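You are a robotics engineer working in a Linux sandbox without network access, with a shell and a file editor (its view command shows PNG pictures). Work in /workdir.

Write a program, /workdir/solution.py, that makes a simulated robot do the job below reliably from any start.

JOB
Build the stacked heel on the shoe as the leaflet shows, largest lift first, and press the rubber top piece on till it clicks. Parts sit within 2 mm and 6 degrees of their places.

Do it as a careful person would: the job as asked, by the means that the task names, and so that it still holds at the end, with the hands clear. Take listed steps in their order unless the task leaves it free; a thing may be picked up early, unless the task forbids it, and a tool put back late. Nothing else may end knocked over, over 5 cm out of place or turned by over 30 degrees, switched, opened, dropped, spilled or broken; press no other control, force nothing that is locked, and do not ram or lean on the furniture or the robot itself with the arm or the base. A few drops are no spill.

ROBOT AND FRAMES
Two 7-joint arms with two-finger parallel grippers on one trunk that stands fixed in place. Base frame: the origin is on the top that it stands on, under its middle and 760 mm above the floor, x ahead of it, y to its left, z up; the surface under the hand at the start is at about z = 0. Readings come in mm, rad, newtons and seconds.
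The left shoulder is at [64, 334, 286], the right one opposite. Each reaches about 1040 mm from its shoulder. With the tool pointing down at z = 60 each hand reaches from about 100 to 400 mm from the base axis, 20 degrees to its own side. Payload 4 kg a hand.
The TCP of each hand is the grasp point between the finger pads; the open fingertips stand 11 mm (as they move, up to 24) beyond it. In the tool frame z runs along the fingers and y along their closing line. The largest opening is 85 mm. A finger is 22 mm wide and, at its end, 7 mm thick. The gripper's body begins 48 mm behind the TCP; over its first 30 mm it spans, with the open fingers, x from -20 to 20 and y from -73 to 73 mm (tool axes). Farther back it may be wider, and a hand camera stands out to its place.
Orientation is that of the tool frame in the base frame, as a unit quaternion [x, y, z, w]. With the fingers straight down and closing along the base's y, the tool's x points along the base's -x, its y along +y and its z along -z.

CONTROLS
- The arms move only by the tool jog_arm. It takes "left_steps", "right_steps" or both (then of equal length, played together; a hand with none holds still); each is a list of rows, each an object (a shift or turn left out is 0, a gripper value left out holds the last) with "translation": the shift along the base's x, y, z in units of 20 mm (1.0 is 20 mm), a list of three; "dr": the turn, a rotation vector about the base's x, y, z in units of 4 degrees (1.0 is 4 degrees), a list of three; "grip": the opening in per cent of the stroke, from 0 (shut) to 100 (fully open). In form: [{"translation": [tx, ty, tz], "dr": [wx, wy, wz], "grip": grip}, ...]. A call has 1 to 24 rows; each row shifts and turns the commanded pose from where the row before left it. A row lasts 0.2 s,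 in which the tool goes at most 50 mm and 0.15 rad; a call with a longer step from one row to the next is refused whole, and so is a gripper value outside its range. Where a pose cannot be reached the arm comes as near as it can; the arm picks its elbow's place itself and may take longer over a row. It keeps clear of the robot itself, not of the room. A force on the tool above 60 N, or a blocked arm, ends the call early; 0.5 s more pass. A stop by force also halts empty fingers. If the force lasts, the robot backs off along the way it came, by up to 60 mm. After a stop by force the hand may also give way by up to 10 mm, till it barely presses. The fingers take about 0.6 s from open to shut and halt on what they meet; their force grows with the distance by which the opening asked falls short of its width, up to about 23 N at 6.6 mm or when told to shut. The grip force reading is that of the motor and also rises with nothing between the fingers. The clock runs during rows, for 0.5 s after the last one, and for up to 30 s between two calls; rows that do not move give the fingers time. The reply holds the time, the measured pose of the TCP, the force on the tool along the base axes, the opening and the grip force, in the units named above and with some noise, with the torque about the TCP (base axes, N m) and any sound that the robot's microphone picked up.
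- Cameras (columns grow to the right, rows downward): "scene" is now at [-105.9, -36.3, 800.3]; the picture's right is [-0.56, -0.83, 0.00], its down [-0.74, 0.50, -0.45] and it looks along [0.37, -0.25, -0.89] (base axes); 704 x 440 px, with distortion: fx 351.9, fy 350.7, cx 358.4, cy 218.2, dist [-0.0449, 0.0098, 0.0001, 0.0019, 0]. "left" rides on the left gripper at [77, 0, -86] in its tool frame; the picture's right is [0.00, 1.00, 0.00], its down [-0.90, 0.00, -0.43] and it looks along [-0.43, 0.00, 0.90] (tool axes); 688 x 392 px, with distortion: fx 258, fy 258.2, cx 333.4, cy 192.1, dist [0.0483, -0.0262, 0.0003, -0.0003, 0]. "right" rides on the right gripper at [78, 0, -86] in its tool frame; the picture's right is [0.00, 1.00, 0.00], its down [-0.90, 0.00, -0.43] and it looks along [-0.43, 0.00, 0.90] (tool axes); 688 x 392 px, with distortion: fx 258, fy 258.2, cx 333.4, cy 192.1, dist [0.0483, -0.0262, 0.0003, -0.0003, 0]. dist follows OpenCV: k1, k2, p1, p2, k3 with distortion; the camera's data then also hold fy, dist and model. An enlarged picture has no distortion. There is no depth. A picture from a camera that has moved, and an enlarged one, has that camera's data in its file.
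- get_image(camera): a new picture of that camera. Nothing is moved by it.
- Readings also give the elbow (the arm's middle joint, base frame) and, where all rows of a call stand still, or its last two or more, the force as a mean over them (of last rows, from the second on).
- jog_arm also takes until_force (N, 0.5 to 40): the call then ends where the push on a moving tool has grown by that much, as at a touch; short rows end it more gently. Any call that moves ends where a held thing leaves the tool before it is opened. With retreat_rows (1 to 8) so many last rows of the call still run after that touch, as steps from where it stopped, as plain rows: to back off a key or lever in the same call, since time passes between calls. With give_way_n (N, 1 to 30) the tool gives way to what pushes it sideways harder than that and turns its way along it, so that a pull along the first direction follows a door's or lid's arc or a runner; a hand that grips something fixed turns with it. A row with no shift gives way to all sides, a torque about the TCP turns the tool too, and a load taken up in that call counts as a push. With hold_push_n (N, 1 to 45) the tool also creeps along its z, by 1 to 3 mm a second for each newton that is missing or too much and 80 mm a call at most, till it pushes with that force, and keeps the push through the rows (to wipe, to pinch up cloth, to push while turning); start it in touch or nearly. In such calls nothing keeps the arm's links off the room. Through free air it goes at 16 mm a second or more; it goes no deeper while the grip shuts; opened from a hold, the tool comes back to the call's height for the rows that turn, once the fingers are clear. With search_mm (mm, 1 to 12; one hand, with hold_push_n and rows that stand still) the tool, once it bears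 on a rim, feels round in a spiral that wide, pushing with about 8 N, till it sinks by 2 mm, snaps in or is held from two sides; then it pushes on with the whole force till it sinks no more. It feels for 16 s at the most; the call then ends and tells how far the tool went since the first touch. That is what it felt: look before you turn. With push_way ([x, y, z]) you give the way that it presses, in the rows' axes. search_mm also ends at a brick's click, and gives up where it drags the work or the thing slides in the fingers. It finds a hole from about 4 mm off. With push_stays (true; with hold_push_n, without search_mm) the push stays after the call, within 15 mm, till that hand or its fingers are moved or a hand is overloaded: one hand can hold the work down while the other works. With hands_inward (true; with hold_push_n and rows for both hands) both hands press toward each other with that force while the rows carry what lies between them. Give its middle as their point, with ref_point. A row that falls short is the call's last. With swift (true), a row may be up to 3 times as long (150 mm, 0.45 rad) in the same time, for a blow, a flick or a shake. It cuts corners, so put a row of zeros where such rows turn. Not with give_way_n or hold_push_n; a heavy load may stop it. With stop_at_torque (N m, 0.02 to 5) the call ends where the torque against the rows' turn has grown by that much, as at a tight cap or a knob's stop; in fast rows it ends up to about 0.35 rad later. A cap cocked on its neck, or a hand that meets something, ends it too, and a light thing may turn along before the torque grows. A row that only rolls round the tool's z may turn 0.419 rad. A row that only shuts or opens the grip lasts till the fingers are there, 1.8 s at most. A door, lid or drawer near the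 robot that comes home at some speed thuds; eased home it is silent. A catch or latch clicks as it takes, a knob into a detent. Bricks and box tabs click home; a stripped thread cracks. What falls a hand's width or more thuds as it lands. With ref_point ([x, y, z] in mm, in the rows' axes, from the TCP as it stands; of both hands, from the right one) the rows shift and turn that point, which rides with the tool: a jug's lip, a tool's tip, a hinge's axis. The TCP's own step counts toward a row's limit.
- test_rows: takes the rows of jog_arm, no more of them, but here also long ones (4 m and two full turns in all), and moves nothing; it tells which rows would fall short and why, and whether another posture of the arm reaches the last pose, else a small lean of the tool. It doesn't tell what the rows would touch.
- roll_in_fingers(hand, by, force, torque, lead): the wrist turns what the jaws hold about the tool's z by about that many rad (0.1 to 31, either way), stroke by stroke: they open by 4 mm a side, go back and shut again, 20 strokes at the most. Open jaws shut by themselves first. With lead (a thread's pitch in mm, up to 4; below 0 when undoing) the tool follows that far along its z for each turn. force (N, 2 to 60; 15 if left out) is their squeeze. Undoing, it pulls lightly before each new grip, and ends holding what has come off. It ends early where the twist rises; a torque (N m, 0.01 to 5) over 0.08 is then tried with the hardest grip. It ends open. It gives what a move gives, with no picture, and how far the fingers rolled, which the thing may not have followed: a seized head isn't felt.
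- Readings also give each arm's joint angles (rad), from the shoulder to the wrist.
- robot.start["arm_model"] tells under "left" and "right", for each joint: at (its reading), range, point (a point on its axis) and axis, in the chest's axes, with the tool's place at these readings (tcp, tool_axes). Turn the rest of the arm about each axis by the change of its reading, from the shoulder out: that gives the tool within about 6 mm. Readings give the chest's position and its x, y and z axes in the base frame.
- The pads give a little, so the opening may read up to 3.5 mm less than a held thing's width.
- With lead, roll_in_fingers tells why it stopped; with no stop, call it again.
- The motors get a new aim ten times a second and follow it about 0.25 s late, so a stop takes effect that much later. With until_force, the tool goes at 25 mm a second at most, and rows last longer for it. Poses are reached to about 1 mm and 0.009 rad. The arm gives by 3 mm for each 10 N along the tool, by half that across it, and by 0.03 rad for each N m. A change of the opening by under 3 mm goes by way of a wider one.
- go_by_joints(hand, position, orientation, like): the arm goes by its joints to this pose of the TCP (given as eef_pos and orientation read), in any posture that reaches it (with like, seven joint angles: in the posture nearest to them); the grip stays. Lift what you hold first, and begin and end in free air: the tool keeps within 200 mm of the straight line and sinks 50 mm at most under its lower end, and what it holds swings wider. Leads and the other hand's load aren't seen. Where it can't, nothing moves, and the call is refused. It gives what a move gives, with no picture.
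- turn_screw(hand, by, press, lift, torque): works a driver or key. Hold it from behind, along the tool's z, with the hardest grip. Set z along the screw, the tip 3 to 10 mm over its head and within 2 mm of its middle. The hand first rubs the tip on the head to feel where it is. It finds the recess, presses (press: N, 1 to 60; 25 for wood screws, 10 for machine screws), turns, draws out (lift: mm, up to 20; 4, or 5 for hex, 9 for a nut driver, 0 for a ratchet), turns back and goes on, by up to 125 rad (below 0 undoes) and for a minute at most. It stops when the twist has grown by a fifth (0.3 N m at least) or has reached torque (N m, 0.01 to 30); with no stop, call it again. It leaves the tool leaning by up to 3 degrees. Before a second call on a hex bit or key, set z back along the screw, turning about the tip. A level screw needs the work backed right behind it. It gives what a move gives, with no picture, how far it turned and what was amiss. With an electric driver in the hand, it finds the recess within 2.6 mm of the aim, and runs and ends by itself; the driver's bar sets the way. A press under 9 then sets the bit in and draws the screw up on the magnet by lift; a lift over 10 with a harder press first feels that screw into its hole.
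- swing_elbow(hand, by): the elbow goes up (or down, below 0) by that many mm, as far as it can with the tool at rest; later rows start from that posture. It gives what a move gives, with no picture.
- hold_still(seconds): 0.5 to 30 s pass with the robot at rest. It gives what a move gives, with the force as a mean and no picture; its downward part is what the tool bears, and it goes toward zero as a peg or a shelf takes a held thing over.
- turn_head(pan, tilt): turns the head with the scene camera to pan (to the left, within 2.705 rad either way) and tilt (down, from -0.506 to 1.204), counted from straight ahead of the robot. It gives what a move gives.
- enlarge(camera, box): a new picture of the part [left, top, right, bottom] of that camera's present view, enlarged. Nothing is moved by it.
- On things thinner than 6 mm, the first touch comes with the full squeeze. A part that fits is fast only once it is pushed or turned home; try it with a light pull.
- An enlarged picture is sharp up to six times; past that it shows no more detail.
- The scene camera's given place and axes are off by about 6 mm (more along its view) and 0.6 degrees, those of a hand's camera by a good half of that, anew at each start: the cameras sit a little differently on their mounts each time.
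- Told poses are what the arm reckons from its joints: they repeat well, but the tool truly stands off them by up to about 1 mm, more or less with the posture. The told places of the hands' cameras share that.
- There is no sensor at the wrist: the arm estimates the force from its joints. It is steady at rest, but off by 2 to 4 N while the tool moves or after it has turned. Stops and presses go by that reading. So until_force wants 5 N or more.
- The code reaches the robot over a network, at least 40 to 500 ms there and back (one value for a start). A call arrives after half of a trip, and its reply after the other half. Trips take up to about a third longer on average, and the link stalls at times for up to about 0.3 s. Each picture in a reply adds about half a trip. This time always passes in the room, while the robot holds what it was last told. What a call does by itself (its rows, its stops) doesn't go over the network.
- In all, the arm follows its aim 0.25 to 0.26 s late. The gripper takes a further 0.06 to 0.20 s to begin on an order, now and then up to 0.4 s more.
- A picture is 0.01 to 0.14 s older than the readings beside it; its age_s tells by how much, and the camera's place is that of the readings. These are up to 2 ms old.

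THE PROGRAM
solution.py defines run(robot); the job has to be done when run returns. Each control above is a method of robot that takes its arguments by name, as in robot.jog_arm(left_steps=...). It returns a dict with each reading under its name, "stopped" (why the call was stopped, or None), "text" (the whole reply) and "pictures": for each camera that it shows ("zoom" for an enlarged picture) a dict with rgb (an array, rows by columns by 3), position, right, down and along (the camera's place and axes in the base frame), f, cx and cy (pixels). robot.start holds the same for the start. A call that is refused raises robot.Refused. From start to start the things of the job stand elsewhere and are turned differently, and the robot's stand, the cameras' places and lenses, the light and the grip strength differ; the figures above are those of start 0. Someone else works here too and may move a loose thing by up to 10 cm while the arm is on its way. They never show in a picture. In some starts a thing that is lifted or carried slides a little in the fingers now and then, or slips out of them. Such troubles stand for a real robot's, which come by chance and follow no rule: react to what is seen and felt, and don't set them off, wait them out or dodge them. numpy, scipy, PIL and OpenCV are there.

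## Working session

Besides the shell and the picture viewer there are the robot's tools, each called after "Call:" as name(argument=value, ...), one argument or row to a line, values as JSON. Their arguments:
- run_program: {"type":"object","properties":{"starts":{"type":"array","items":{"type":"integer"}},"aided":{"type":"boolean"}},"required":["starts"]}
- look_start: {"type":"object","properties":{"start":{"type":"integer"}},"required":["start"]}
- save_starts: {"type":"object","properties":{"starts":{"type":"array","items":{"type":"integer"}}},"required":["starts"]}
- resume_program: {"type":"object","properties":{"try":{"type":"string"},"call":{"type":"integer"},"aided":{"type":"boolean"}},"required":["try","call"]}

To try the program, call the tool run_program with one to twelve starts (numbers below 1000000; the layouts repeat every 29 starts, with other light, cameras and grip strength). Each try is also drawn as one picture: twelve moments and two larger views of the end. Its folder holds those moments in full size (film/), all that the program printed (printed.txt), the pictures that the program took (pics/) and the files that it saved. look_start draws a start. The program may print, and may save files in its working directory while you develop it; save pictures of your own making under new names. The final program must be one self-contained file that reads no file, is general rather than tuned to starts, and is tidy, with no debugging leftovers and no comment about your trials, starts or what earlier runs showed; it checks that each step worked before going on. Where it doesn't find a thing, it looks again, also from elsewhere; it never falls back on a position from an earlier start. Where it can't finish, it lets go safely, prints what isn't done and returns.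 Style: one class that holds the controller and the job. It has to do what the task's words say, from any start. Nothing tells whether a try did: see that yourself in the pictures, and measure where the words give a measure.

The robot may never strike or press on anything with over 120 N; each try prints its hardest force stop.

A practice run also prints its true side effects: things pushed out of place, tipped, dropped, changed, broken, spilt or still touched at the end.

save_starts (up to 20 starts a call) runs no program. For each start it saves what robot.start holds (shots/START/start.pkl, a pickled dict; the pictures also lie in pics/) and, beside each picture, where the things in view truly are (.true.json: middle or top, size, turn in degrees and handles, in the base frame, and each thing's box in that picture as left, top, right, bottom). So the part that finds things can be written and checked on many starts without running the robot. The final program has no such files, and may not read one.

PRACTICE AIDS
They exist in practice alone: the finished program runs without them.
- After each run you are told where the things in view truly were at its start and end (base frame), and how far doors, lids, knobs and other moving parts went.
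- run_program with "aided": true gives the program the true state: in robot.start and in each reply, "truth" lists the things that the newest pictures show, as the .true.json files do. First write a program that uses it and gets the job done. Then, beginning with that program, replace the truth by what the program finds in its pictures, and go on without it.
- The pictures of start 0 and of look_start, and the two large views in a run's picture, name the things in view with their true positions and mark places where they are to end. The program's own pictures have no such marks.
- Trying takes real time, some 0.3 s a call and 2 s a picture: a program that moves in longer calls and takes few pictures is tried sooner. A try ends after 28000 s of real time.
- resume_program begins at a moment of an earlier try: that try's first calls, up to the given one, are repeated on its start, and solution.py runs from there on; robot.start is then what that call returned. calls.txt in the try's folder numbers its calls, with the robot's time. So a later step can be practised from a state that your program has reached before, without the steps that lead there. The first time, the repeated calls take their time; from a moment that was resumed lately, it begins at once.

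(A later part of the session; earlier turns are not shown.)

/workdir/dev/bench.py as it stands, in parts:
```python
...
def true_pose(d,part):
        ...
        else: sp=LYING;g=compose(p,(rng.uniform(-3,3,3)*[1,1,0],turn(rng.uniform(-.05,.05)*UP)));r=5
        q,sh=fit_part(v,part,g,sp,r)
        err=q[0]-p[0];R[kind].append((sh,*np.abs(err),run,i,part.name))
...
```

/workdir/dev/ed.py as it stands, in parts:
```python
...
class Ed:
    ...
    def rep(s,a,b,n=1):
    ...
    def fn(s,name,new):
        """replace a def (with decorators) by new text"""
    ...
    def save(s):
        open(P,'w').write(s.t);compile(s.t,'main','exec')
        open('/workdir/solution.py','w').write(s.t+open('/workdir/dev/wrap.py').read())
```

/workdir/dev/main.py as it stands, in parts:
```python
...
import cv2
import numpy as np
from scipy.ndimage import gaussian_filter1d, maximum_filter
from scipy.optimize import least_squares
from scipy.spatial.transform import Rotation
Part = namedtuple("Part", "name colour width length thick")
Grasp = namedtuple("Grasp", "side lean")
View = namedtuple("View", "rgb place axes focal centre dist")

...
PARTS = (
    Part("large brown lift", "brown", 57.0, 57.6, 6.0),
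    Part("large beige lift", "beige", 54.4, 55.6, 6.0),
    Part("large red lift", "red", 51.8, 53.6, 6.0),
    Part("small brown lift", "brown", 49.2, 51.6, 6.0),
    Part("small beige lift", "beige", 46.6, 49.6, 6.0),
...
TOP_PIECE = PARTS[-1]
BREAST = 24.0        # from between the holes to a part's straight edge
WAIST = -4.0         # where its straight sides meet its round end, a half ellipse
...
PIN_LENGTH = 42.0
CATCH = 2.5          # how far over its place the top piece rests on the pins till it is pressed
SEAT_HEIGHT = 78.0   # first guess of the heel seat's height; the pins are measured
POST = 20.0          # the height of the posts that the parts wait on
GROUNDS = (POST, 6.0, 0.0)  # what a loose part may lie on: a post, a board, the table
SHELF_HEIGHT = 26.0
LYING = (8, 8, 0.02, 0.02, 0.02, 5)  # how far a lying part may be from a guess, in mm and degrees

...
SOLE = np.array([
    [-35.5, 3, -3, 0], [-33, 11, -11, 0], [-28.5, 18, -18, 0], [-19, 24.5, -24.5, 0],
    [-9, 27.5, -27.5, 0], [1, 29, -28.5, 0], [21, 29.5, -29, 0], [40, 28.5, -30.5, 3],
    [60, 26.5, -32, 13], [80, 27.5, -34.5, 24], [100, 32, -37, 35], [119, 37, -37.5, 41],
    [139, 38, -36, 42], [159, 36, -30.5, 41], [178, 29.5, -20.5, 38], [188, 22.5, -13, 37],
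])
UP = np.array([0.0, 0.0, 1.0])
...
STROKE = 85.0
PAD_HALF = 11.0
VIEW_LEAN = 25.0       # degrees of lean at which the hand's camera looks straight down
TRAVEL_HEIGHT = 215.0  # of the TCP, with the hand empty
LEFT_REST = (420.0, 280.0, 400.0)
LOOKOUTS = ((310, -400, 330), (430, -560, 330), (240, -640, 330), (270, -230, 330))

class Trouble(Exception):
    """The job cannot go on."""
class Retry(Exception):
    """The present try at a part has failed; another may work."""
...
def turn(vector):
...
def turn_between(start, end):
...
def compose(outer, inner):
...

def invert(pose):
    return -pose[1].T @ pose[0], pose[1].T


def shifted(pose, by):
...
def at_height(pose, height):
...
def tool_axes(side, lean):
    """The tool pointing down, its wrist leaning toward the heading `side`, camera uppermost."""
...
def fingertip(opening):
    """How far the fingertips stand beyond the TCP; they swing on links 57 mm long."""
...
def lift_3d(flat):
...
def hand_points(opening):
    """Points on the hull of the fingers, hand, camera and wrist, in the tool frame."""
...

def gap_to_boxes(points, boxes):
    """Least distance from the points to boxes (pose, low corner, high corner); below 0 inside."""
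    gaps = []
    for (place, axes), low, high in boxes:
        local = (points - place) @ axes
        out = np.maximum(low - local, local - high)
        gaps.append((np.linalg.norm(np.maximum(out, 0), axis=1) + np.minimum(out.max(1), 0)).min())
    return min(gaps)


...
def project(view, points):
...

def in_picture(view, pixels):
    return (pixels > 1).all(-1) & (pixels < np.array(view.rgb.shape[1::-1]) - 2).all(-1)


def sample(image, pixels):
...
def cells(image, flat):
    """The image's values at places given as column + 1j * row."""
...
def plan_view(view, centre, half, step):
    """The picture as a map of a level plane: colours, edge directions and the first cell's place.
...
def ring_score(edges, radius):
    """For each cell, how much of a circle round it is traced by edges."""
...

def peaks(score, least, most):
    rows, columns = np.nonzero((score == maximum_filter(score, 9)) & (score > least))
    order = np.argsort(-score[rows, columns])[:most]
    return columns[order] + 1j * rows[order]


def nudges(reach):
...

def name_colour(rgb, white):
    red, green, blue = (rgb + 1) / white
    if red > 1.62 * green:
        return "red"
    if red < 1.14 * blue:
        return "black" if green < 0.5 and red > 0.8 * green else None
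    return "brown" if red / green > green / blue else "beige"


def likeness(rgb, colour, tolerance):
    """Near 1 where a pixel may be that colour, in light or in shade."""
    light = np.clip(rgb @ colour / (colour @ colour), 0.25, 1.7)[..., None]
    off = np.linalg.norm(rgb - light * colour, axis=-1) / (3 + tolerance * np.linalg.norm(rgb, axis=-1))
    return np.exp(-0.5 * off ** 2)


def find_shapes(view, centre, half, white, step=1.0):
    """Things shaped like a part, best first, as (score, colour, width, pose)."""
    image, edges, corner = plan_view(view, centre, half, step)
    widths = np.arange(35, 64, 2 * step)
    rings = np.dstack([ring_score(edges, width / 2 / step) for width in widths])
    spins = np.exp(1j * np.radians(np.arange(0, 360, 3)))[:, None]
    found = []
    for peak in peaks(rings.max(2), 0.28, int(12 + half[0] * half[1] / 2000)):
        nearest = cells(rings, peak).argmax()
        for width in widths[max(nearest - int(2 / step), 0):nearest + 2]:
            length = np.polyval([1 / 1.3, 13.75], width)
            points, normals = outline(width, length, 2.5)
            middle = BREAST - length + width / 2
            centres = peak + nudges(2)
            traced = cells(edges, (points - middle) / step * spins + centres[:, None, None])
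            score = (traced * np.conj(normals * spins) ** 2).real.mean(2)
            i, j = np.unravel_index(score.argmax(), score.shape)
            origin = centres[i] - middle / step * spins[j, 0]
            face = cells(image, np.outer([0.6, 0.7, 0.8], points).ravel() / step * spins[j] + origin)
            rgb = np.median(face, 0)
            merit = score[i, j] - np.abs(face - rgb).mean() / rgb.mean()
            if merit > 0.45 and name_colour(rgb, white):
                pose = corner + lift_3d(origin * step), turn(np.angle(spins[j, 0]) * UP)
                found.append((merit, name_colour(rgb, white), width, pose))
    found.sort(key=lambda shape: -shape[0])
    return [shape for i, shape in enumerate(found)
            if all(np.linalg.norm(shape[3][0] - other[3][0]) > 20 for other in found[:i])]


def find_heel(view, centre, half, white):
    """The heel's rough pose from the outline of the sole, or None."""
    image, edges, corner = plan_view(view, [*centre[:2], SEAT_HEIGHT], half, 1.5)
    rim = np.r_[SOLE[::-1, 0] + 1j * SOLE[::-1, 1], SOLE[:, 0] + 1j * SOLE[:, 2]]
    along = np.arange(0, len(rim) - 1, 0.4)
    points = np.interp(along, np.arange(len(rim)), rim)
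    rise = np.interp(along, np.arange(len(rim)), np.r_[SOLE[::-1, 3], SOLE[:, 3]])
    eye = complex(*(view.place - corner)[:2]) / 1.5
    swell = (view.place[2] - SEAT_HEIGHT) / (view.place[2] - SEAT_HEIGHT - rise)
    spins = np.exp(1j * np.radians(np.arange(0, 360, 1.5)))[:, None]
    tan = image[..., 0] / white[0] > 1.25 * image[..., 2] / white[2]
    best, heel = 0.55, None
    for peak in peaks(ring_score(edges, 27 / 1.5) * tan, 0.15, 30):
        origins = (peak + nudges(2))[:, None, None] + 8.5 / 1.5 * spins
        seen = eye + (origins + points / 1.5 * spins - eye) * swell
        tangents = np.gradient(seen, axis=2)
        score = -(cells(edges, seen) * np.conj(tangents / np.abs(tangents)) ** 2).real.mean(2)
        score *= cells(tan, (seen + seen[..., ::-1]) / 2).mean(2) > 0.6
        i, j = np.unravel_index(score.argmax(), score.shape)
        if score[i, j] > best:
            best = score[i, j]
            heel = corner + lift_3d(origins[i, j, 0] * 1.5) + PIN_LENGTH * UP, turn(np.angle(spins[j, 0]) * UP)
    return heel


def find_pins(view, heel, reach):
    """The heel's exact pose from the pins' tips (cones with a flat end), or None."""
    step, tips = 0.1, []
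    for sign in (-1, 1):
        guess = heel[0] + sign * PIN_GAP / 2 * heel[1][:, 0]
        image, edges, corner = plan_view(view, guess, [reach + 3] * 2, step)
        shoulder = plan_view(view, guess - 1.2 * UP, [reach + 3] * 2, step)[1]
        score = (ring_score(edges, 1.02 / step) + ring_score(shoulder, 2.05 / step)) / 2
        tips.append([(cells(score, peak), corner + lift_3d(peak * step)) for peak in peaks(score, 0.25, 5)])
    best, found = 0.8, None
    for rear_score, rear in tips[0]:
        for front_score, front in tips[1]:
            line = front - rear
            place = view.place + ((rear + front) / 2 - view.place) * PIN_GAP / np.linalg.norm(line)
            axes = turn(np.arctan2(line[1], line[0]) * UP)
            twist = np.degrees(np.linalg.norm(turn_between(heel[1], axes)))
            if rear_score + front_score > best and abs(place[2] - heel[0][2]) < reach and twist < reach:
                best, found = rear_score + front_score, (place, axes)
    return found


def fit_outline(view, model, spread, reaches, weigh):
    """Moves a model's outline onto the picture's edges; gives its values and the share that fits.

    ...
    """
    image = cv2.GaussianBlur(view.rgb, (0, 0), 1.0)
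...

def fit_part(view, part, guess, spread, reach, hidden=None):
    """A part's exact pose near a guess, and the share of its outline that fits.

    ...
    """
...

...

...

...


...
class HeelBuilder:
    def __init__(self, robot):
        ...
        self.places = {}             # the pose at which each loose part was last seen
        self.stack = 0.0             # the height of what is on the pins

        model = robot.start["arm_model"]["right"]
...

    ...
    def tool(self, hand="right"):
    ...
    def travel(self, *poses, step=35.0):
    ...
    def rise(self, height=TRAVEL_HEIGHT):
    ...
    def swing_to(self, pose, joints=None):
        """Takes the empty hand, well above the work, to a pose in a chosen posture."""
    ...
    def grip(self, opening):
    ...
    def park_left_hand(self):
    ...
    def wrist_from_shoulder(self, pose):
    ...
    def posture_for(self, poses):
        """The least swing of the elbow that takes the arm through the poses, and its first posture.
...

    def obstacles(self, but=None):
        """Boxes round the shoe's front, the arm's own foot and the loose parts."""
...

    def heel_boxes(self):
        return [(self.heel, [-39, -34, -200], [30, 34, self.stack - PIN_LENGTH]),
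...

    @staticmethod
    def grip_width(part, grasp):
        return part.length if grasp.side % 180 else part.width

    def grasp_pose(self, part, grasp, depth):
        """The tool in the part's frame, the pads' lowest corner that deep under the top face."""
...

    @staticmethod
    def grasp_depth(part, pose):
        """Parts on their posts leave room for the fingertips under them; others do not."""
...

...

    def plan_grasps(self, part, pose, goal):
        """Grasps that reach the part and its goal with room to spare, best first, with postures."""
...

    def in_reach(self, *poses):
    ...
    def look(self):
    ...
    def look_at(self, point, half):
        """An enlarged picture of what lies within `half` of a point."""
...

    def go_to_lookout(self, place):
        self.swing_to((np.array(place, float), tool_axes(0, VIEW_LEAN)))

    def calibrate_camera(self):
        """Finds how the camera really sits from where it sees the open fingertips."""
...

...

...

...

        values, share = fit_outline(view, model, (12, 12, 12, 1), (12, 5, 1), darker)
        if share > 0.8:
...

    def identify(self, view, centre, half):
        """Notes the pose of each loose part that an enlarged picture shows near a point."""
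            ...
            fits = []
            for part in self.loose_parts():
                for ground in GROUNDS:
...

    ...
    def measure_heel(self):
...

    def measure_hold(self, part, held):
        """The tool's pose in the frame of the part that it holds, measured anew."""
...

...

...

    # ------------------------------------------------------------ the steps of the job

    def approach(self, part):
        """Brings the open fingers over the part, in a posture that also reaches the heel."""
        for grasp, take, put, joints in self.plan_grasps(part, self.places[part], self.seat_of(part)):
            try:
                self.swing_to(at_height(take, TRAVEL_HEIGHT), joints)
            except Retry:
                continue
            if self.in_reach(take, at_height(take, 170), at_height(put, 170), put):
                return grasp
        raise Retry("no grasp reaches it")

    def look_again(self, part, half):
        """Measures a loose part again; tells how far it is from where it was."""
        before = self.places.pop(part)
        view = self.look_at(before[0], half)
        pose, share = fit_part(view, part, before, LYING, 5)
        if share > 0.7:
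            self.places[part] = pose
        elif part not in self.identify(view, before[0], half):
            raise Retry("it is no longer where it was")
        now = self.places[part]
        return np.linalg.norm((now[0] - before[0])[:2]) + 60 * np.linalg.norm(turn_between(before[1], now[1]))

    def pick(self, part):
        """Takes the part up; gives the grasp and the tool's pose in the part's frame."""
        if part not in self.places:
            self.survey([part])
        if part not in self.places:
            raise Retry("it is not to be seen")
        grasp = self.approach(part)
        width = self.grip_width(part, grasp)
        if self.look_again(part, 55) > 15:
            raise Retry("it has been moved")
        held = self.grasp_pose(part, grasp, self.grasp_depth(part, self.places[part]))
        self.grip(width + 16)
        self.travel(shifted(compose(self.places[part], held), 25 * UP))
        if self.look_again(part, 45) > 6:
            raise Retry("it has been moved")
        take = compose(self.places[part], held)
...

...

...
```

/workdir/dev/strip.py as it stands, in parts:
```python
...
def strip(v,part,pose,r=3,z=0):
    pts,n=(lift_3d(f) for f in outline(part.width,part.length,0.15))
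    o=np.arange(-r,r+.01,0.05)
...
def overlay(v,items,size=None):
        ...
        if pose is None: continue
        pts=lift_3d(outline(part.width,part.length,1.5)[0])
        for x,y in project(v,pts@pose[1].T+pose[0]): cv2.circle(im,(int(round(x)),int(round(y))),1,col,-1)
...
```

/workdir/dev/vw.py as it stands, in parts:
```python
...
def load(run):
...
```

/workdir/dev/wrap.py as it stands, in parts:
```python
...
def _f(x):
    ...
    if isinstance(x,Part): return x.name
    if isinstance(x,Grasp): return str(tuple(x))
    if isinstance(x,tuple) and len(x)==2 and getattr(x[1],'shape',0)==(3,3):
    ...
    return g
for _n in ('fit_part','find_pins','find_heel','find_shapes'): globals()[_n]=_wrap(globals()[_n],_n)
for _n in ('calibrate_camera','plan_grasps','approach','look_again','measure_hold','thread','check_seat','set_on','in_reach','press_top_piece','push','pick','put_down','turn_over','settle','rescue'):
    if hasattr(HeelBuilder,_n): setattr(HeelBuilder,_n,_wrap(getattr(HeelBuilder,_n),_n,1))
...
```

View /workdir/dev/m1.png

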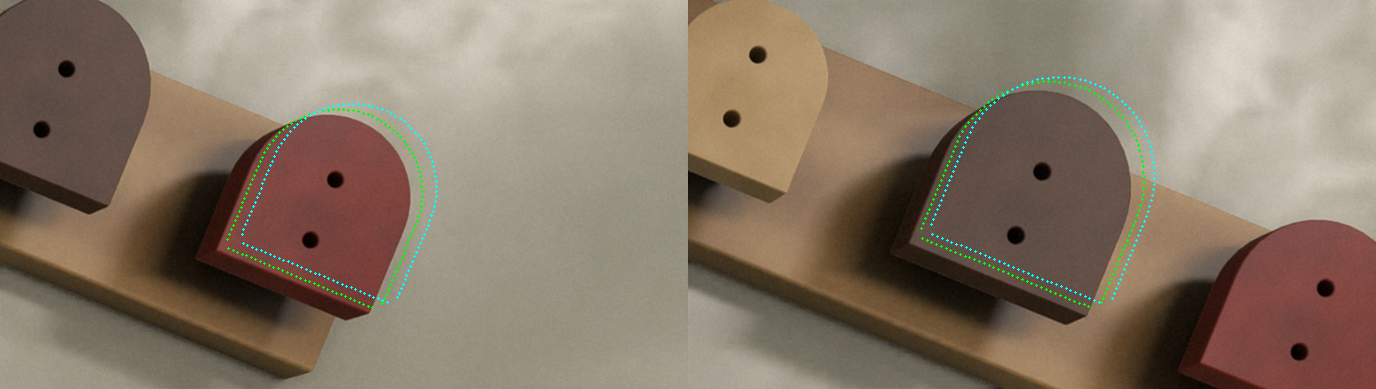

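```bash
cd /workdir && cp dev/main.py dev/main_v1.py && cat > dev/edit2.py <<'E'
import sys;sys.path.insert(0,'dev')
from ed import Ed
e=Ed()
e.rep('''import numpy as np
''','''import numpy as np
from numpy.lib.stride_tricks import sliding_window_view
''')
e.rep('''Grasp = namedtuple("Grasp", "side lean")
''','''Grasp = namedtuple("Grasp", "side lean width held")  # held: the tool's pose in the part's frame
''')
e.rep('''GROUNDS = (POST, 6.0, 0.0)  # what a loose part may lie on: a post, a board, the table
SHELF_HEIGHT = 26.0
''','''BOARD = 8.0          # the height of the boards that carry the posts
''')
e.fn('outline','''
def outline(part, step):
    """Points and outward normals round a part's top face."""
    half, bulge = part.width / 2, part.length - BREAST + WAIST
    arc = np.exp(1j * np.linspace(0.5 * np.pi, 1.5 * np.pi, int(np.pi * half / step)))
    side = np.arange(WAIST + step, BREAST - 1.5, step)
    front = np.arange(1.5 - half, half - 1.5, step)
    points = np.r_[WAIST + bulge * arc.real + 1j * half * arc.imag,
                   side + 1j * half, side - 1j * half, BREAST + 1j * front]
    normals = np.r_[half * arc.real + 1j * bulge * arc.imag, 0 * side + 1j, 0 * side - 1j, 0 * front + 1]
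    return lift_3d(points), lift_3d(normals / np.abs(normals))


def middle_of(part):
    return np.array([BREAST - part.length / 2, 0, 0])


def attitudes(slants):
    """Axes turned to every heading and tipped, by each of the slants, to every side."""
    tips = [np.radians(slant) * np.exp(1j * angle) for slant in slants
            for angle in np.linspace(0, 2 * np.pi, int(slant / 3) + 1, endpoint=False)]
    spins = turn(np.radians(np.arange(0, 360, 6))[:, None] * UP)
    return (turn(lift_3d(np.array(tips)))[:, None] @ spins).reshape(-1, 3, 3)
''')
e.rep('''def invert(pose):''','''def placed(pose, points):
    return points @ pose[1].T + pose[0]


def invert(pose):''')
e.rep('''def in_picture(''','''def on_level(view, points, height):
    """Where the lines of sight through the points meet a level plane."""
    rays = points - view.place
    return view.place + rays * (height - view.place[2]) / rays[..., 2:]


def crossing(views, points):
    """The place nearest to the lines of sight through one point for each view."""
    rays = np.array([point - view.place for view, point in zip(views, points)])
    across = np.eye(3) - rays[:, :, None] * rays[:, None] / (rays ** 2).sum(1)[:, None, None]
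    return np.linalg.solve(across.sum(0), np.einsum("nij,nj->i", across, points))


def in_picture(''')
e.fn('find_shapes','''
def face_colour(view, part, pose):
    points = outline(part, 2.0)[0]
    pixels = project(view, placed(pose, np.array([0.6 * points, 0.8 * points])))
    return np.median(sample(view.rgb, pixels), (0, 1)) + 1


def find_spots(view, height, white, colour=None):
    """Places on a level plane that look round, or have the given colour, with their colours' names."""
    image, edges, corner = plan_view(view, [*view.place[:2], height], FIELD, 1.0)
    rings = np.max([ring_score(edges, radius) for radius in range(18, 33)], 0)
    spots = list(peaks(rings, 0.28, 90, 15))
    if colour is not None:
        spots += list(peaks(cv2.GaussianBlur(likeness(image, colour, 0.02, 0.55), (0, 0), 11), 0.3, 25, 31))
    flat = cv2.medianBlur(image.astype(np.uint8), 17)
    return [(corner + lift_3d(spot), name_colour(cells(flat, spot) + 1.0, white)) for spot in spots]


def match_part(view, part, point, axes, reach):
    """For each of the axes, how well edges trace the part's outline near a point, and just where."""
    cell, ways = 1.5, 12
    fine = 3 if view.focal[0] > 1.5 * np.linalg.norm(point - view.place) else 1
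    slack = int(reach / cell)
    half = slack + 36
    edges = plan_view(view, point, [half * cell] * 2, cell / fine)[1]
    maps = [maximum_filter((edges * np.exp(-2j * np.pi * way / ways)).real, fine)[::fine, ::fine]
            for way in range(ways)]
    windows = sliding_window_view((255 * np.clip(maps, 0, 1)).astype(np.uint8), [2 * slack + 1] * 2, (1, 2))
    points, normals = outline(part, 4.0)
    total = np.zeros((len(axes),) + windows.shape[3:], np.uint16)
    for at, tangent in zip(points - middle_of(part), np.cross(UP, normals)):
        here, ahead = (on_level(view, point + axes @ p, point[2]) for p in (at, at + tangent))
        way = np.rint(np.arctan2(*(ahead - here).T[1::-1]) / np.pi * ways).astype(int) % ways
        column, row = np.clip(np.rint((here - point).T[:2] / cell).astype(int) + 36, 0, 72)
        total += windows[way, row, column]
    total = total.reshape(len(axes), -1)
    return total.max(1) / (255 * len(points)), point + cell * lift_3d(nudges(slack)[total.argmax(1)])


def best_match(view, part, point, heights, axes, reach):
    """The best score of match_part at any of the heights on the line of sight, and its pose."""
    found = []
    for height in heights:
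        scores, middles = match_part(view, part, on_level(view, point, height), axes, reach)
        best = scores.argmax()
        found.append((scores[best], (middles[best] - axes[best] @ middle_of(part), axes[best])))
    return max(found, key=lambda match: match[0])


def pose_from_two(views, part, point):
    """The pose of a part that may lie aslant near a point, and the share of its outline that fits."""
    axes, fits = attitudes(SLANTS), []
    for reach in (27, 5):
        scores, middles = np.zeros(len(axes)), []
        for view in views:
            score, middle = match_part(view, part, point, axes, reach)
            scores, middles = scores + score, middles + [middle]
        middles = np.stack(middles, 1)
        point = crossing(views, middles[scores.argmax()])
        if not -20 < point[2] < 160:
            return None, 0.0
    for best in np.argsort(-scores)[:4]:
        guess = crossing(views, middles[best]) - axes[best] @ middle_of(part), axes[best]
        fits.append(fit_part(views, part, guess, (8, 8, 12, 15, 15, 8), 3))
    return max(fits, key=lambda fit: fit[1])
''')
e.rep('''def peaks(score, least, most):
    rows, columns = np.nonzero((score == maximum_filter(score, 9))''','''def peaks(score, least, most, apart=9):
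    rows, columns = np.nonzero((score == maximum_filter(score, apart))''')
e.rep("red, green, blue = (rgb + 1) / white","red, green, blue = rgb / white")
e.rep("def likeness(rgb, colour, tolerance):","def likeness(rgb, colour, tolerance, darkest):")
e.rep("(colour @ colour), 0.25, 1.7)","(colour @ colour), darkest, 1.7)")
e.rep('''def find_heel(view, centre, half, white):''','''def find_heel(view, white):''')
e.rep("[*centre[:2], SEAT_HEIGHT], half, 1.5)","[*view.place[:2], SEAT_HEIGHT], FIELD, 1.5)")
e.rep('''LOOKOUTS =''','''FIELD = (290, 540)     # half the size of what is searched under the camera
SLANTS = (0, 15, 27, 38, 48, 57)  # degrees at which a fallen part is looked for
LOOKOUTS =''')
e.rep('''        tips.append([(cells(score, peak), corner + lift_3d(peak * step)) for peak in peaks(score, 0.25, 5)])
''','''        tips.append([(cells(score, peak), corner + step * lift_3d(summit(score, peak)))
                     for peak in peaks(score, 0.25, 5)])
''')
e.rep('''def name_colour(''','''def summit(score, peak):
    """A peak's place, finer than a cell."""
    around = peak + nudges(3)
    return np.average(around, weights=np.maximum(cells(score, around) - 0.85 * cells(score, peak), 0))


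def name_colour(''')
e.fn('fit_outline','''
def edge_profiles(view, model, values, offsets, weigh):
    """Across each point of a model's outline: how it moves with the values, and the edges there."""
    points, normals, tangents = model(values)
    pixels = project(view, points)
    across = (project(view, points + 0.1 * tangents) - pixels) @ [[0, -1], [1, 0]]
    across *= np.sign(((project(view, points + 0.1 * normals) - pixels) * across).sum(1))[:, None]
    scale = view.focal[0] / ((points - view.place) @ view.axes[:, 2:])
    across *= scale / (np.linalg.norm(across, axis=1, keepdims=True) + 1e-9)
    slope = np.stack([((project(view, model(values + 1e-4 * unit)[0]) - pixels) * across).sum(1)
                      for unit in np.eye(len(values))], 1) / (1e-4 * scale ** 2)

    image = cv2.GaussianBlur(view.rgb, (0, 0), 1.0)
    inside, colours, outside = (sample(image, pixels[:, None] + across[:, None] * (offsets + side)[:, None])
                                for side in (-0.8, 0, 0.8))
    change = np.linalg.norm(gaussian_filter1d(np.sqrt(colours + 10), 2.5, axis=1, order=1), axis=2)
    change /= (offsets[1] - offsets[0]) * scale
    crest = (change / (maximum_filter(change, (1, 21)) + 1e-6)) ** 2
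    merit = crest * change ** 2 / (change ** 2 + 0.15 ** 2) * weigh(inside, outside)
    return slope, change, merit * in_picture(view, pixels)[:, None]


def fit_outline(views, model, spread, reaches, weigh):
    """Moves a model's outline onto the pictures' edges; gives its values and the share that fits.

    model(values) gives points, outward normals and tangents; spread is how far each value may be
    from 0; weigh(inside, outside) tells from the colours beside an edge whether it can be the one.
    """
    values, random, step = np.zeros(len(spread)), np.random.default_rng(0), 0.05
    prior = np.diag((0.4 / np.array(spread, float)) ** 2)
    for reach in reaches:
        count = int(reach / step)
        offsets = np.arange(-count, count + 1) * step
        profiles = [edge_profiles(view, model, values, offsets, weigh) for view in views]
        slope, change, merit = (np.vstack(rows) for rows in zip(*profiles))

        each = np.arange(len(slope))
        drawn = random.integers(len(slope), size=(800, len(values) + 1))
        a, b = slope[drawn], offsets[merit.argmax(1)][drawn]
        trials = np.linalg.solve(a.transpose(0, 2, 1) @ a + prior,
                                 (np.einsum("nij,ni->nj", a, b) - prior @ values)[..., None])[..., 0]
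        trials[0] = 0
        hits = np.clip(np.rint(trials @ slope.T / step).astype(int) + count, 0, 2 * count)
        move = trials[merit[each, hits].sum(1).argmax()]
        for _ in range(6):
            hit = (change * (np.abs(offsets - (slope @ move)[:, None]) < 0.6)).argmax(1)
            miss = offsets[hit] - slope @ move
            weighted = slope.T * merit[each, hit] * np.maximum(1 - (miss / 0.6) ** 2, 0) ** 2
            move = np.linalg.solve(weighted @ slope + prior, weighted @ offsets[hit] - prior @ values)
        values = values + move
    return values, np.mean((np.abs(miss) < 0.4) & (merit[each, hit] > 0.15))
''')
e.fn('fit_part','''
def fit_part(views, part, guess, spread, reach, shown=None):
    """A part's exact pose near a guess, and the share of its outline that fits.

    spread is in the part's axes: three shifts in mm and three turns in degrees. Blur makes dark
    things look smaller, so the outline may also shrink or swell a little.
    """
    points, normals = outline(part, 1.0)
    if shown is not None:
        points, normals = points[shown(points)], normals[shown(points)]
    colour = face_colour(views[0], part, guess)

    def pose_at(values):
        return compose(guess, (values[:3], turn(np.radians(values[3:6]))))

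    def model(values):
        pose = pose_at(values)
        return placed(pose, points + values[6] * normals), normals @ pose[1].T, np.cross(UP, normals) @ pose[1].T

    def own_colour(inside, _outside):
        return likeness(inside, colour, 0.09, 0.25)

    swell = 0.2 if spread[2] < 1 or len(views) > 1 else 0.02
    values, share = fit_outline(views, model, (*spread, swell), (reach, reach / 2, 1.2), own_colour)
    return pose_at(values), share * (abs(values[6]) < 0.8)
''')
e.rep("fit_outline(view, model, (12","fit_outline([view], model, (12")
e.save()
E
python dev/edit2.py
sed -i 's/pts,n=(lift_3d(f) for f in outline(part.width,part.length,0.15))/pts,n=outline(part,0.15)/; s/pts=lift_3d(outline(part.width,part.length,1.5)\[0\])/pts=outline(part,1.5)[0]/' dev/strip.py
python - <<'E'
s=open('/workdir/dev/bench.py').read()
s=s.replace("q,sh=fit_part(v,part,g,sp,r)","""held=compose(invert(g),d['tool'])
        def shown(points):
            local=(points-held[0])@held[1]
            return (np.abs(local[:,1])<d['width']/2-2)|(np.abs(local[:,0])>15)
        q,sh=fit_part([v],part,g,sp,r,shown if kind=='hand' else None)""")
open('/workdir/dev/bench.py','w').write(s)
E
time python dev/bench.py '0[01][089]*'
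```

```text
survey 82 share [0.41 0.82 0.98] err med [1.2 1.5 0. ] max [6.  3.8 0. ]
     [0.41 0.33 3.81 0.  ] ('010_start2', 11, 'large red lift')
     [0.49 6.03 3.72 0.  ] ('009_start3', 9, 'rubber top piece')
     [0.75 0.37 0.37 0.  ] ('010_start7', 6, 'large beige lift')
over 56 share [0.73 0.77 0.94] err med [0.6 0.7 0. ] max [2.1 1.6 0. ]
     [0.73 0.54 1.41 0.  ] ('010_start2', 50, 'small red lift')
     [0.75 0.1  0.98 0.  ] ('010_start0', 44, 'small red lift')
     [0.77 0.25 1.58 0.  ] ('008_start0', 30, 'small brown lift')
close 56 share [0.73 0.8  0.99] err med [0.4 0.3 0. ] max [1.2 1.  0. ]
     [0.73 0.14 0.61 0.  ] ('010_start7', 52, 'small brown lift')
     [0.78 0.31 0.28 0.  ] ('009_start3', 37, 'small brown lift')
     [0.78 1.09 0.76 0.  ] ('010_start6', 31, 'small brown lift')
hand 123 share [0.55 0.81 0.94] err med [0.4 0.3 0.9] max [1.4 1.2 2.4]
     [0.55 0.35 0.4  1.92] ('010_start2', 65, 'rubber top piece')
     [0.77 0.75 0.05 0.19] ('010_start2', 56, 'small red lift')
     [0.78 0.25 0.23 0.75] ('010_start4', 49, 'small red lift')
stack 51 share [0.68 0.76 0.93] err med [0.4 0.3 0. ] max [1.6 1.3 0. ]
     [0.68 1.14 0.21 0.  ] ('009_start3', 41, 'small brown lift')
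     [0.75 1.06 0.41 0.  ] ('009_start1', 32, 'small brown lift')
     [0.76 0.33 0.3  0.  ] ('009_start1', 50, 'rubber top piece')
real	0m13.891s
user	0m26.753s
sys	0m0.300s
```

```bash
cd /workdir && cat > dev/edit3.py <<'E'
import sys;sys.path.insert(0,'dev')
from ed import Ed
e=Ed()
e.rep('''    colour = face_colour(views[0], part, guess)

''','''    colour = face_colour(views[0], part, guess)
    if len(views) == 1:
        eye = placed(invert(guess), views[0].place)
        flank = ((eye - points) * normals).sum(1) * part.thick / eye[2]
        points[(flank > 0) & (flank < 1.5), 2] = -part.thick

''')
e.rep('''    things look smaller, so the outline may also shrink or swell a little.
''','''    things look smaller, so the outline may also shrink or swell a little. Where a sliver of the
    part's flank shows, its lower edge is the plainer one.
''')
e.rep('''        self.stack = 0.0             # the height of what is on the pins
''','''        self.posts = {}              # the pose that each part had on its post
        self.colours = {}
        self.loose = list(PARTS)     # the first of them is the one being worked on
        self.grasp = None            # how the fingers hold it
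        self.taken_at = None         # the tool's pose when they took it
        self.failed = []             # the sides and leans of the grasps that have failed on it
''')
e.fn('holds','''
    def holds(self):
        return (self.grasp is not None and abs(self.state["right_width"] - self.grasp.width) < 3.5
                and self.state["right_grip_force"] > 5)

    def carry(self, *poses, step=30.0):
        there = self.move(*poses, step=step)
        if not self.holds():
            raise Retry("it slipped out of the fingers")
        if not there:
            raise Retry("the hand fell short")
''')
e.fn('obstacles','''
    def stack(self):
        return sum(part.thick for part in PARTS if part not in self.loose)

    def seat(self):
        """The place of the part that is next."""
        return shifted(self.heel, (self.stack() + self.loose[0].thick - PIN_LENGTH) * UP)

    def obstacles(self):
        """Boxes round the table, the boards, the shoe, the arm's foot and the other loose parts."""
        boxes = [((np.zeros(3), np.eye(3)), [-2000, -2000, -100], [2000, 2000, 0]),
                 (self.heel, [-36, -30, -200], [25, 30, self.stack() - PIN_LENGTH]),
                 (self.heel, [-12, -2, -200], [12, 2, 0])]
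        boxes += [(self.heel, [rear[0], min(rear[2], front[2]), -200],
                   [front[0], max(rear[1], front[1]), (rear[3] + front[3]) / 2 - PIN_LENGTH])
                  for rear, front in zip(SOLE[6:], SOLE[7:])]
        boxes += [((self.joint_points[0], turn(angle * UP)), [-48, -20, -200], [48, 20, 200])
                  for angle in np.radians([0, 45, 90, 135])]
        for part, pose in self.posts.items():
            foot = at_height((placed(pose, middle_of(part)), pose[1]), 0)
            boxes += [(foot, [-37, -45, -100], [37, 45, BOARD]), (foot, [-12, -12, -100], [15, 12, POST])]
        boxes += [(pose, [BREAST - part.length, -part.width / 2, -part.thick], [BREAST, part.width / 2, 0])
                  for part, pose in self.places.items() if part != self.loose[0]]
        return boxes
''')
for n in ('heel_boxes','grip_width','grasp_depth','seat_of','loose_parts','identify'): e.fn(n,'')
e.fn('grasp_pose','''
    def grasps(self, part, pose):
        """The grasps that leave the hand room at a loose part, each with its cost."""
        boxes, options = self.obstacles(), []
        deep = part.thick + (1 if part == TOP_PIECE else min(6, PIN_LENGTH - self.stack() - 8))
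        for side in (0, -90, 90, 180):
            for lean in range(-20, 80, 5):
                choices = []
                for depth, extra in ((deep, 0), (part.thick + 1, 0.4), (part.thick - 1, 0.9)):
                    grasp = make_grasp(part, side, lean, depth)
                    take = compose(pose, grasp.held)
                    if take[1][2, 2] > -0.55 or not self.within_span(take):
                        continue
                    hull = np.vstack([hand_points(grasp.width + SLACK), hand_points(grasp.width)])
                    tips, body = (gap_to_boxes(placed(take, hull[which]), boxes)
                                  for which in (hull[:, 2] > -15, hull[:, 2] <= -15))
                    if tips > -6 and body > 3:
                        cost = extra + 0.8 * max(0.9 - tips, 0) + max(14 - body, 0) / 4
                        choices.append((cost + abs(lean - (25 if depth > part.thick else 15)) / 20, grasp))
                if choices:
                    cost, grasp = min(choices, key=lambda choice: choice[0])
                    options.append((cost + 1.2 * (side % 180 > 0) + 0.4 * self.failed.count((side, lean)), grasp))
        return options

    def within_span(self, pose, least=250):
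        return least < np.linalg.norm(self.wrist_from_shoulder(pose)) < 720

    def low_way(self, grasp, start, end):
        """Poses that carry a part no higher than it needs to clear all things, so that it cannot fall far."""
        rim = outline(self.loose[0], 8.0)[0] - self.loose[0].thick * UP
        hull = np.vstack([hand_points(grasp.width), placed(invert(grasp.held), np.vstack([rim, rim * [0.5, 0.5, 1]]))])
        boxes, twist = self.obstacles(), turn_between(start[1], end[1])
        count = int(max(np.linalg.norm((end[0] - start[0])[:2]) / 25, np.linalg.norm(twist) / 0.2)) + 2
        way, height = [], start[0][2] + 20
        for share in np.linspace(0, 1, count)[:-1]:
            pose = at_height((start[0] + share * (end[0] - start[0]), turn(share * twist) @ start[1]), height)
            for _ in range(60):
                if way and np.linalg.norm(self.wrist_from_shoulder(pose)) < 256:
                    pose = shifted(pose, self.wrist_from_shoulder(pose) * [0.02, 0.02, 0])
                elif gap_to_boxes(placed(pose, hull), boxes) < 13 and pose[0][2] < 190:
                    pose = shifted(pose, 6 * UP)
                else:
                    break
            if way and pose[0][2] > height:
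                way.append(at_height(way[-1], pose[0][2]))
            way.append(pose)
            height = pose[0][2]
        height = max(height, end[0][2])
        return way + [at_height(way[-1], height), at_height(end, height), end]

    def beside_pins(self, grasp):
        """Where the camera sees the pins past the held part."""
        aside = turn(np.radians(grasp.side) * UP) @ [45 if grasp.side % 180 else 58, 0, 24]
        return compose(self.heel, shifted(grasp.held, aside))

    def pressing_pose(self, axes):
        """The shut fingers' lowest edge on the middle of the top piece, once that is home."""
        return self.seat()[0] - axes @ [-PAD_HALF * (axes[2, 0] > 0.04), 0, fingertip(0)], axes
''')
e.fn('plan_grasps','''
    def plans(self, part):
        """Ways to take a part to the heel, best first; then ways to lay it on a free post, better turned.

        Each is the grasp, the goal if that is a post, the poses passed and the posture to begin in.
        """
        pose, grasps = self.places[part], self.grasps(part, self.places[part])
        posts = [placed(post, middle_of(owner)) + (part.thick - owner.thick) * UP for owner, post in self.posts.items()
                 if all(np.linalg.norm(post[0] - other[0]) > 75 for key, other in self.places.items() if key != part)]
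        posts.sort(key=lambda post: np.linalg.norm(post - pose[0]))
        headings = [self.heel[1] @ turn(np.radians(angle) * UP) for angle in (0, 30, -30, 60, -60, 90, -90)]
        for goal in [None] + [(post - axes @ middle_of(part), axes) for axes in headings for post in posts[:3]]:
            options = []
            for cost, grasp in grasps:
                take, put = compose(pose, grasp.held), compose(goal or self.seat(), grasp.held)
                if self.within_span(put) and 0 <= grasp.lean <= 55:
                    options.append((cost + 0.6 * (not all(self.within_span(p, 262) for p in (take, put))), grasp))
            found = []
            for cost, grasp in sorted(options, key=lambda option: option[0])[:12]:
                if len(found) >= 3 and cost > min(plan[0] for plan in found):
                    break
                take, put = compose(pose, grasp.held), compose(goal or self.seat(), grasp.held)
                way = self.low_way(grasp, take, shifted(put, 20 * UP) if goal else self.beside_pins(grasp))
                poses = [at_height(take, TRAVEL_HEIGHT), take, *way[2::len(way) // 5 + 1], put]
                if part == TOP_PIECE and not goal:
                    poses.append(self.pressing_pose(put[1]))
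                swing, joints = self.posture_for(poses)
                if swing < 1.5:
                    found.append((cost + swing, grasp, goal, poses, joints))
            yield from (plan[1:] for plan in sorted(found, key=lambda plan: plan[0]))
''')
e.fn('survey','''
    def spots_from(self, lookout, colour=None):
        """Goes to a lookout; gives its picture and the spots in it where no part is known to be."""
        try:
            self.swing_to((np.array(lookout, float), tool_axes(0, VIEW_LEAN)))
        except Retry:
            return None, []
        if self.mount is None:
            self.calibrate_camera()
        if self.mount is None:
            return None, []
        view = self.look()
        if self.white is None:
            self.white = np.median(view.rgb[:view.rgb.shape[0] // 2].reshape(-1, 3), 0)
        if self.heel is None:
            self.heel = find_heel(view, self.white)
        return view, find_spots(view, POST + PARTS[0].thick, self.white, colour)

    def is_taken(self, view, point):
        """Whether a known loose part is seen at this point."""
        return any(np.linalg.norm(on_level(view, placed(pose, middle_of(part)), point[2]) - point) < 14
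                   for part, pose in self.places.items())

    def note_on_post(self, view, parts, point):
        """Notes which of the parts, if any, an enlarged picture shows on a post near a point."""
        fits = []
        for part in parts:
            _, rough = best_match(view, part, point, [POST + part.thick], attitudes([0]), 12)
            fits.append((part, *fit_part([view], part, rough, LYING, 4)))
        part, pose, share = max(fits, key=lambda fit: fit[2])
        colour = face_colour(view, part, pose)
        if share > 0.68 and name_colour(colour, self.white) == part.colour:
            self.places[part] = pose
            self.posts.setdefault(part, pose)
            self.colours.setdefault(part, colour)

    def survey(self):
        """Looks over the table, from one place after another, for the shoe and the parts on their posts."""
        for lookout in LOOKOUTS:
            view, spots = self.spots_from(lookout)
            for spot, colour in spots:
                parts = [part for part in PARTS if part.colour == colour and part not in self.places]
                if not self.is_taken(view, spot) and any(
                        best_match(view, part, spot, [spot[2]], attitudes([0]), 9)[0] > 0.5 for part in parts):
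                    self.note_on_post(self.look_at(spot, 55), parts, spot)
            if self.heel is not None and len(self.places) == len(PARTS):
                return
        if self.heel is None:
            raise Trouble("the shoe was not found" if self.mount else "the camera could not be checked")

    def inspect(self, part, point):
        """Looks from two sides at what may be the part, however it lies, and notes it if it is."""
        views = []
        for aside in (-45, 45):
            pose = np.array([point[0] + 30, point[1] + aside, TRAVEL_HEIGHT]), tool_axes(0, VIEW_LEAN)
            if views and self.in_reach(pose):
                self.travel(pose)
            else:
                self.swing_to(pose)
            views.append(self.look_at(point, 62))
        pose, share = pose_from_two(views, part, point)
        if share > 0.62 and name_colour(face_colour(views[0], part, pose), self.white) == part.colour:
            self.places[part] = pose

    def search(self, part):
        """Finds a part that has fallen or has been moved."""
        near = self.aim[0]
        for lookout in sorted(LOOKOUTS, key=lambda place: np.linalg.norm(place - near)):
            view, spots = self.spots_from(lookout, self.colours.get(part))
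            matches = []
            for spot, colour in spots:
                if colour == part.colour and not self.is_taken(view, spot):
                    score, pose = best_match(view, part, spot, (15, 55, 95), attitudes(SLANTS), 9)
                    matches.append((score, placed(pose, middle_of(part))))
            matches.sort(key=lambda match: -match[0])
            points = [point for i, (score, point) in enumerate(matches) if score > 0.55 and all(
                np.linalg.norm(on_level(view, other, point[2]) - point) > 20 for _, other in matches[:i])]
            for point in points[:4]:
                score, pose = best_match(self.look_at(point, 55), part, point, range(5, 130, 20), attitudes(SLANTS), 12)
                if score > 0.7:
                    self.inspect(part, placed(pose, middle_of(part)))
                if part in self.places:
                    return
        raise Trouble(f"the {part.name} is not to be seen")
''')
e.fn('go_to_lookout','')
e.fn('measure_hold','''
    def measure_hold(self, part):
        """Measures anew how the part lies in the fingers; gives its pose in the heel's frame."""
        held = self.grasp.held
        view = self.look_at(compose(self.tool(), invert(held))[0], 44)

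        def clear_of_pads(points):
            local = np.abs(placed(invert(held), points))
            return (local[:, 1] < self.grasp.width / 2 - 2) | (local[:, 0] > 15)

        closing = np.abs(held[1][:, 1])
        spread = np.r_[8 - 7 * closing, 0.3 + 2 * closing + UP]
        guess = compose(self.seen, invert(held))
        pose, share = fit_part([view], part, guess, spread, 10, clear_of_pads)
        if share < 0.5:
            raise Retry("it is not seen in the fingers")
        self.grasp = self.grasp._replace(held=compose(invert(pose), self.seen))
        return compose(invert(self.heel), pose)

    def is_seated(self, part):
        """Whether a picture from above shows the part on the pins."""
        seat = shifted(self.seat(), CATCH * (part == TOP_PIECE) * UP)
        view = self.look_at(seat[0], 42)
        pose, share = fit_part([view], part, seat, LYING, 4)
        return (share > 0.6 and self.at_seat(pose) and name_colour(face_colour(view, part, pose), self.white) == part.colour
                and (part == TOP_PIECE or find_pins(view, self.heel, 4) is not None))

    def at_seat(self, pose):
        place, axes = compose(invert(self.seat()), pose)
        return np.linalg.norm(place[:2]) < 2.5 and -3 < place[2] < 4.5 and np.linalg.norm(turn_between(np.eye(3), axes)) < 0.1
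''')
i=e.t.index('    # ------------------------------------------------------------ the steps of the job')
e.t=e.t[:i]+'''    # ------------------------------------------------------------ the steps of the job

    def approach(self, part):
        """Brings the open fingers over the part, in a posture that also reaches its goal."""
        for grasp, goal, poses, joints in self.plans(part):
            try:
                self.swing_to(poses[0], joints)
            except Retry:
                continue
            if self.in_reach(*poses[1:]):
                return grasp, goal
        raise Trouble(f"no grasp reaches the {part.name}")

    def look_again(self, part, half):
        """Measures a loose part once more, as it may have been moved meanwhile."""
        before = self.places.pop(part)
        view = self.look_at(before[0], half)
        _, rough = best_match(view, part, placed(before, middle_of(part)),
                              [placed(before, middle_of(part))[2]], before[1][None], 9)
        pose, share = fit_part([view], part, rough, LYING, 4)
        if share < 0.55:
            raise Retry("it is no longer where it was")
        self.places[part] = pose

    def pick(self, part, grasp):
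        self.look_again(part, 55)
        self.grip(grasp.width + SLACK)
        self.travel(shifted(compose(self.places[part], grasp.held), 35 * UP))
        self.look_again(part, 45)
        take = compose(self.places.pop(part), grasp.held)
        self.failed.append(grasp[:2])
        if not self.move(shifted(take, 20 * UP), take, step=5, until_force=8):
            if self.aim[0][2] > take[0][2] + 2:
                raise Retry("the fingers met something beside it")
            self.travel(shifted(self.aim, 0.5 * UP))
        self.grip(0)
        self.grasp, self.taken_at = grasp, self.aim
        if not self.holds():
            raise Retry("the fingers did not close on it")

    def let_go(self):
        self.grip(self.grasp.width + SLACK)
        self.grasp = None
        self.move(at_height(self.aim, max(self.heel[0][2] + 45, self.aim[0][2])), step=25)
        self.grip(STROKE)

    def lay_down(self, put):
        self.carry(*self.low_way(self.grasp, self.aim, shifted(put, 20 * UP)))
        self.move(put, step=4, until_force=8)
        self.let_go()

    def line_up(self, part):
        """Brings the held part's holes just over the pins; gives the gap that is left."""
        for attempt in range(7):
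            place, axes = self.measure_hold(part)
            miss, twist = (part.thick + 3) * UP - place, turn_between(axes, np.eye(3))
            if np.linalg.norm(miss * [1, 1, 0.25]) + 10 * abs(twist[2]) < 0.5 + 0.12 * attempt:
                return place[2] - part.thick
            # The slant is only roughly seen and the holes are wide, so a small one is left as it is.
            twist[:2] *= np.linalg.norm(twist[:2]) > 0.05
            pivot, spin = placed(self.heel, place), turn(self.heel[1] @ twist)
            self.carry((pivot + self.heel[1] @ miss + spin @ (self.aim[0] - pivot), spin @ self.aim[1]), step=6)
        raise Retry("it does not lie still in the fingers")

    def free_depth(self, part):
        """How far the held part can go down the pins before it or a fingertip meets the stack."""
        tips = placed(self.grasp.held, pad_points(self.grasp.width))[:, 2].min()
        return PIN_LENGTH - self.stack() - max(-tips - part.thick + 0.5, CATCH * (part == TOP_PIECE), 0)

    def thread(self, part):
        """Takes the held part to the heel and lowers it along the pins."""
        self.carry(*self.low_way(self.grasp, self.aim, self.beside_pins(self.grasp)))
        pins = find_pins(self.look_at(self.heel[0], 18), self.heel, 3)
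        self.heel = pins or self.heel
        self.carry(compose(shifted(self.heel, (part.thick + 14) * UP), self.grasp.held), step=20)
        for _ in range(4):
            gap = self.line_up(part)
            above, depth = self.aim, self.free_depth(part)
            if depth < 2:
                raise Retry("it has slid too deep into the fingers")
            free = self.move(shifted(above, -(gap + min(depth + 0.5, 7)) * UP), step=1.5, until_force=9)
            if not self.holds():
                raise Retry("it slipped out of the fingers")
            place, _ = self.measure_hold(part)
            if np.linalg.norm(place[:2]) < (1.8 if free else 1.1) and place[2] < part.thick + free - 1:
                rest = place[2] - part.thick + self.free_depth(part)
                if rest > 1.5:
                    self.move(shifted(self.aim, -rest * UP), step=4, until_force=12)
                return
            self.carry(shifted(above, 6 * UP), step=6)
        raise Retry("it does not go onto the pins")

    def clear_hand(self):
        """After a mishap, puts back what the fingers hold and takes them up out of the way."""
        if self.holds():
            try:
                self.lay_down(self.taken_at)
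            except Retry:
                if self.holds():
                    self.move(at_height(self.aim, 20), step=5, until_force=8)
        if self.grasp is not None:
            self.let_go()
        self.rise()
        self.grip(STROKE)

    def set_on(self, part):
        """Gets a part onto the pins, from wherever it is or falls."""
        self.failed = []
        for _ in range(8):
            try:
                if part not in self.places:
                    self.search(part)
                    if self.at_seat(self.places[part]):
                        del self.places[part]
                        return
                grasp, post = self.approach(part)
                self.pick(part, grasp)
                if post:
                    self.lay_down(compose(post, grasp.held))
                    self.places[part] = post
                    continue
                self.thread(part)
                self.let_go()
                if self.is_seated(part):
                    return
                raise Retry("it is not seen on the pins")
            except Retry as reason:
                print(f"Trying again with the {part.name}: {reason}.")
                self.clear_hand()
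        raise Trouble(f"the {part.name} could not be set on")

    def press_top_piece(self):
        """Presses with the shut fingers, harder each time, till the top piece has clicked home."""
        home = self.pressing_pose(self.aim[1])
        self.grip(0)
        self.travel(shifted(home, 25 * UP), shifted(home, 8 * UP))
        for depth in (6, 9, 12, 15, 17):
            self.move(shifted(home, -depth * UP), step=1.0)
            if "snap" in self.state["text"] or "click" in self.state["text"] or self.state["stopped"]:
                break
        proud = self.tool()[0][2] - home[0][2]
        self.move(shifted(home, 25 * UP), step=8)
        self.grip(STROKE)
        return proud < CATCH / 2 and self.is_seated(TOP_PIECE)

    def build(self):
        self.park_left_hand()
        self.survey()
        self.measure_heel()
        for part in PARTS:
            self.set_on(part)
            if part == TOP_PIECE and not self.press_top_piece():
                raise Trouble("the top piece did not click home")
            self.loose.remove(part)

    def run(self):
        try:
            self.build()
            print("The heel is built.")
        except (Trouble, Retry, self.robot.Refused) as reason:
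            print(f"Not done: {', '.join(part.name for part in self.loose)} ({reason}).")
        self.clear_hand()


def run(robot):
    HeelBuilder(robot).run()
'''
e.rep('''def gap_to_boxes(''','''def pad_points(opening):
    """Points on the face of a finger pad, in the tool frame, taken to the middle between the fingers."""
    return np.array([[x, 0, fingertip(opening) - back] for x in np.linspace(-PAD_HALF, PAD_HALF, 23)
                     for back in range(26)])


def make_grasp(part, side, lean, depth):
    """A grasp across the part, or along it if the side is 90, with the pads that deep under its top."""
    width, axes = (part.length if side % 180 else part.width), tool_axes(side, lean)
    pad = pad_points(width) @ axes.T
    height = -depth - pad[:, 2].min()
    touching = np.abs(pad[:, 2] + height + part.thick / 2) < part.thick / 2
    middle = middle_of(part) if side % 180 else np.array([8.0, 0, 0])
    return Grasp(side, lean, width, at_height((middle - pad[touching].mean(0), axes), height))


def gap_to_boxes(''')
e.rep('''PAD_HALF = 11.0
''','''PAD_HALF = 11.0
SLACK = 12.0           # how much wider than a part the fingers open round it
''')
e.save()
E
python dev/edit3.py
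python - <<'E'
s=open('/workdir/dev/wrap.py').read()
s=s.replace("('fit_part','find_pins','find_heel','find_shapes')","('fit_part','find_pins','find_heel','pose_from_two')")
s=s.replace("return str(tuple(x))","return str(tuple(x[:2]))+_f(x.held[0])")
s=s.replace("'plan_grasps','approach'","'search','inspect','is_seated','lay_down','approach'")
open('/workdir/dev/wrap.py','w').write(s)
E
cat dev/main.py dev/wrap.py > solution.py
cat > dev/t9.py <<'E'
import sys,time,json;sys.path.insert(0,'/workdir/dev')
from bench import *
class R: pass
def builder(s):
    r=R();r.start=pickle.load(open(f'/workdir/shots/{s}/start.pkl','rb'));return HeelBuilder(r)
if __name__=='__main__':
  for run in sorted(glob.glob('/workdir/runs/'+sys.argv[1])):
    V=load(run);s=int(run.split('start')[1])%29
    for i,d in enumerate(V):
        if i>1 and d['v'][3][0]<300: break
    v=view(d);white=V[-1]['white'];t=time.process_time()
    sp=find_spots(v,26,white);out=[];false=[]
    for spot,c in sp:
        sc=max([best_match(v,p,spot,[26],attitudes([0]),9)[0] for p in PARTS if p.colour==c]+[0])
        tp=[p for p in PARTS if true_pose(d,p)[0] and np.linalg.norm(placed(true_pose(d,p)[0],middle_of(p))-spot)<12]
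        (out if tp else false).append(round(float(sc),2))
    print(run[14:],out,sorted(false)[-4:],round(time.process_time()-t,1))
E
python dev/t9.py '0[01][09]*'
```

```text
009_start0 [0.15, 0.24, 0.23, 0.2, 0.23, 0.18, 0.17] [0.37, 0.37, 0.38, 0.43] 1.4
009_start1 [0.15, 0.26, 0.25, 0.2, 0.22, 0.2, 0.18, 0.28] [0.36, 0.36, 0.37, 0.4] 1.6
009_start3 [0.21, 0.2, 0.24, 0.22, 0.19, 0.2] [0.37, 0.37, 0.38, 0.4] 1.5
010_start0 [0.15, 0.24, 0.24, 0.21, 0.21, 0.18, 0.18] [0.36, 0.36, 0.39, 0.43] 1.4
010_start2 [0.17, 0.23, 0.2, 0.25, 0.23, 0.26, 0.21] [0.35, 0.37, 0.41, 0.42] 1.5
010_start4 [0.23, 0.16, 0.2, 0.2, 0.22, 0.2, 0.29] [0.39, 0.4, 0.4, 0.43] 1.4
010_start5 [0.16, 0.23, 0.18, 0.2, 0.19, 0.2, 0.21] [0.35, 0.36, 0.36, 0.37] 1.6
010_start6 [0.18, 0.2, 0.2, 0.23, 0.18, 0.2, 0.2, 0.29] [0.38, 0.39, 0.4, 0.44] 1.6
010_start7 [0.18, 0.21, 0.24, 0.19, 0.21, 0.18, 0.16] [0.4, 0.4, 0.4, 0.43] 1.3
```

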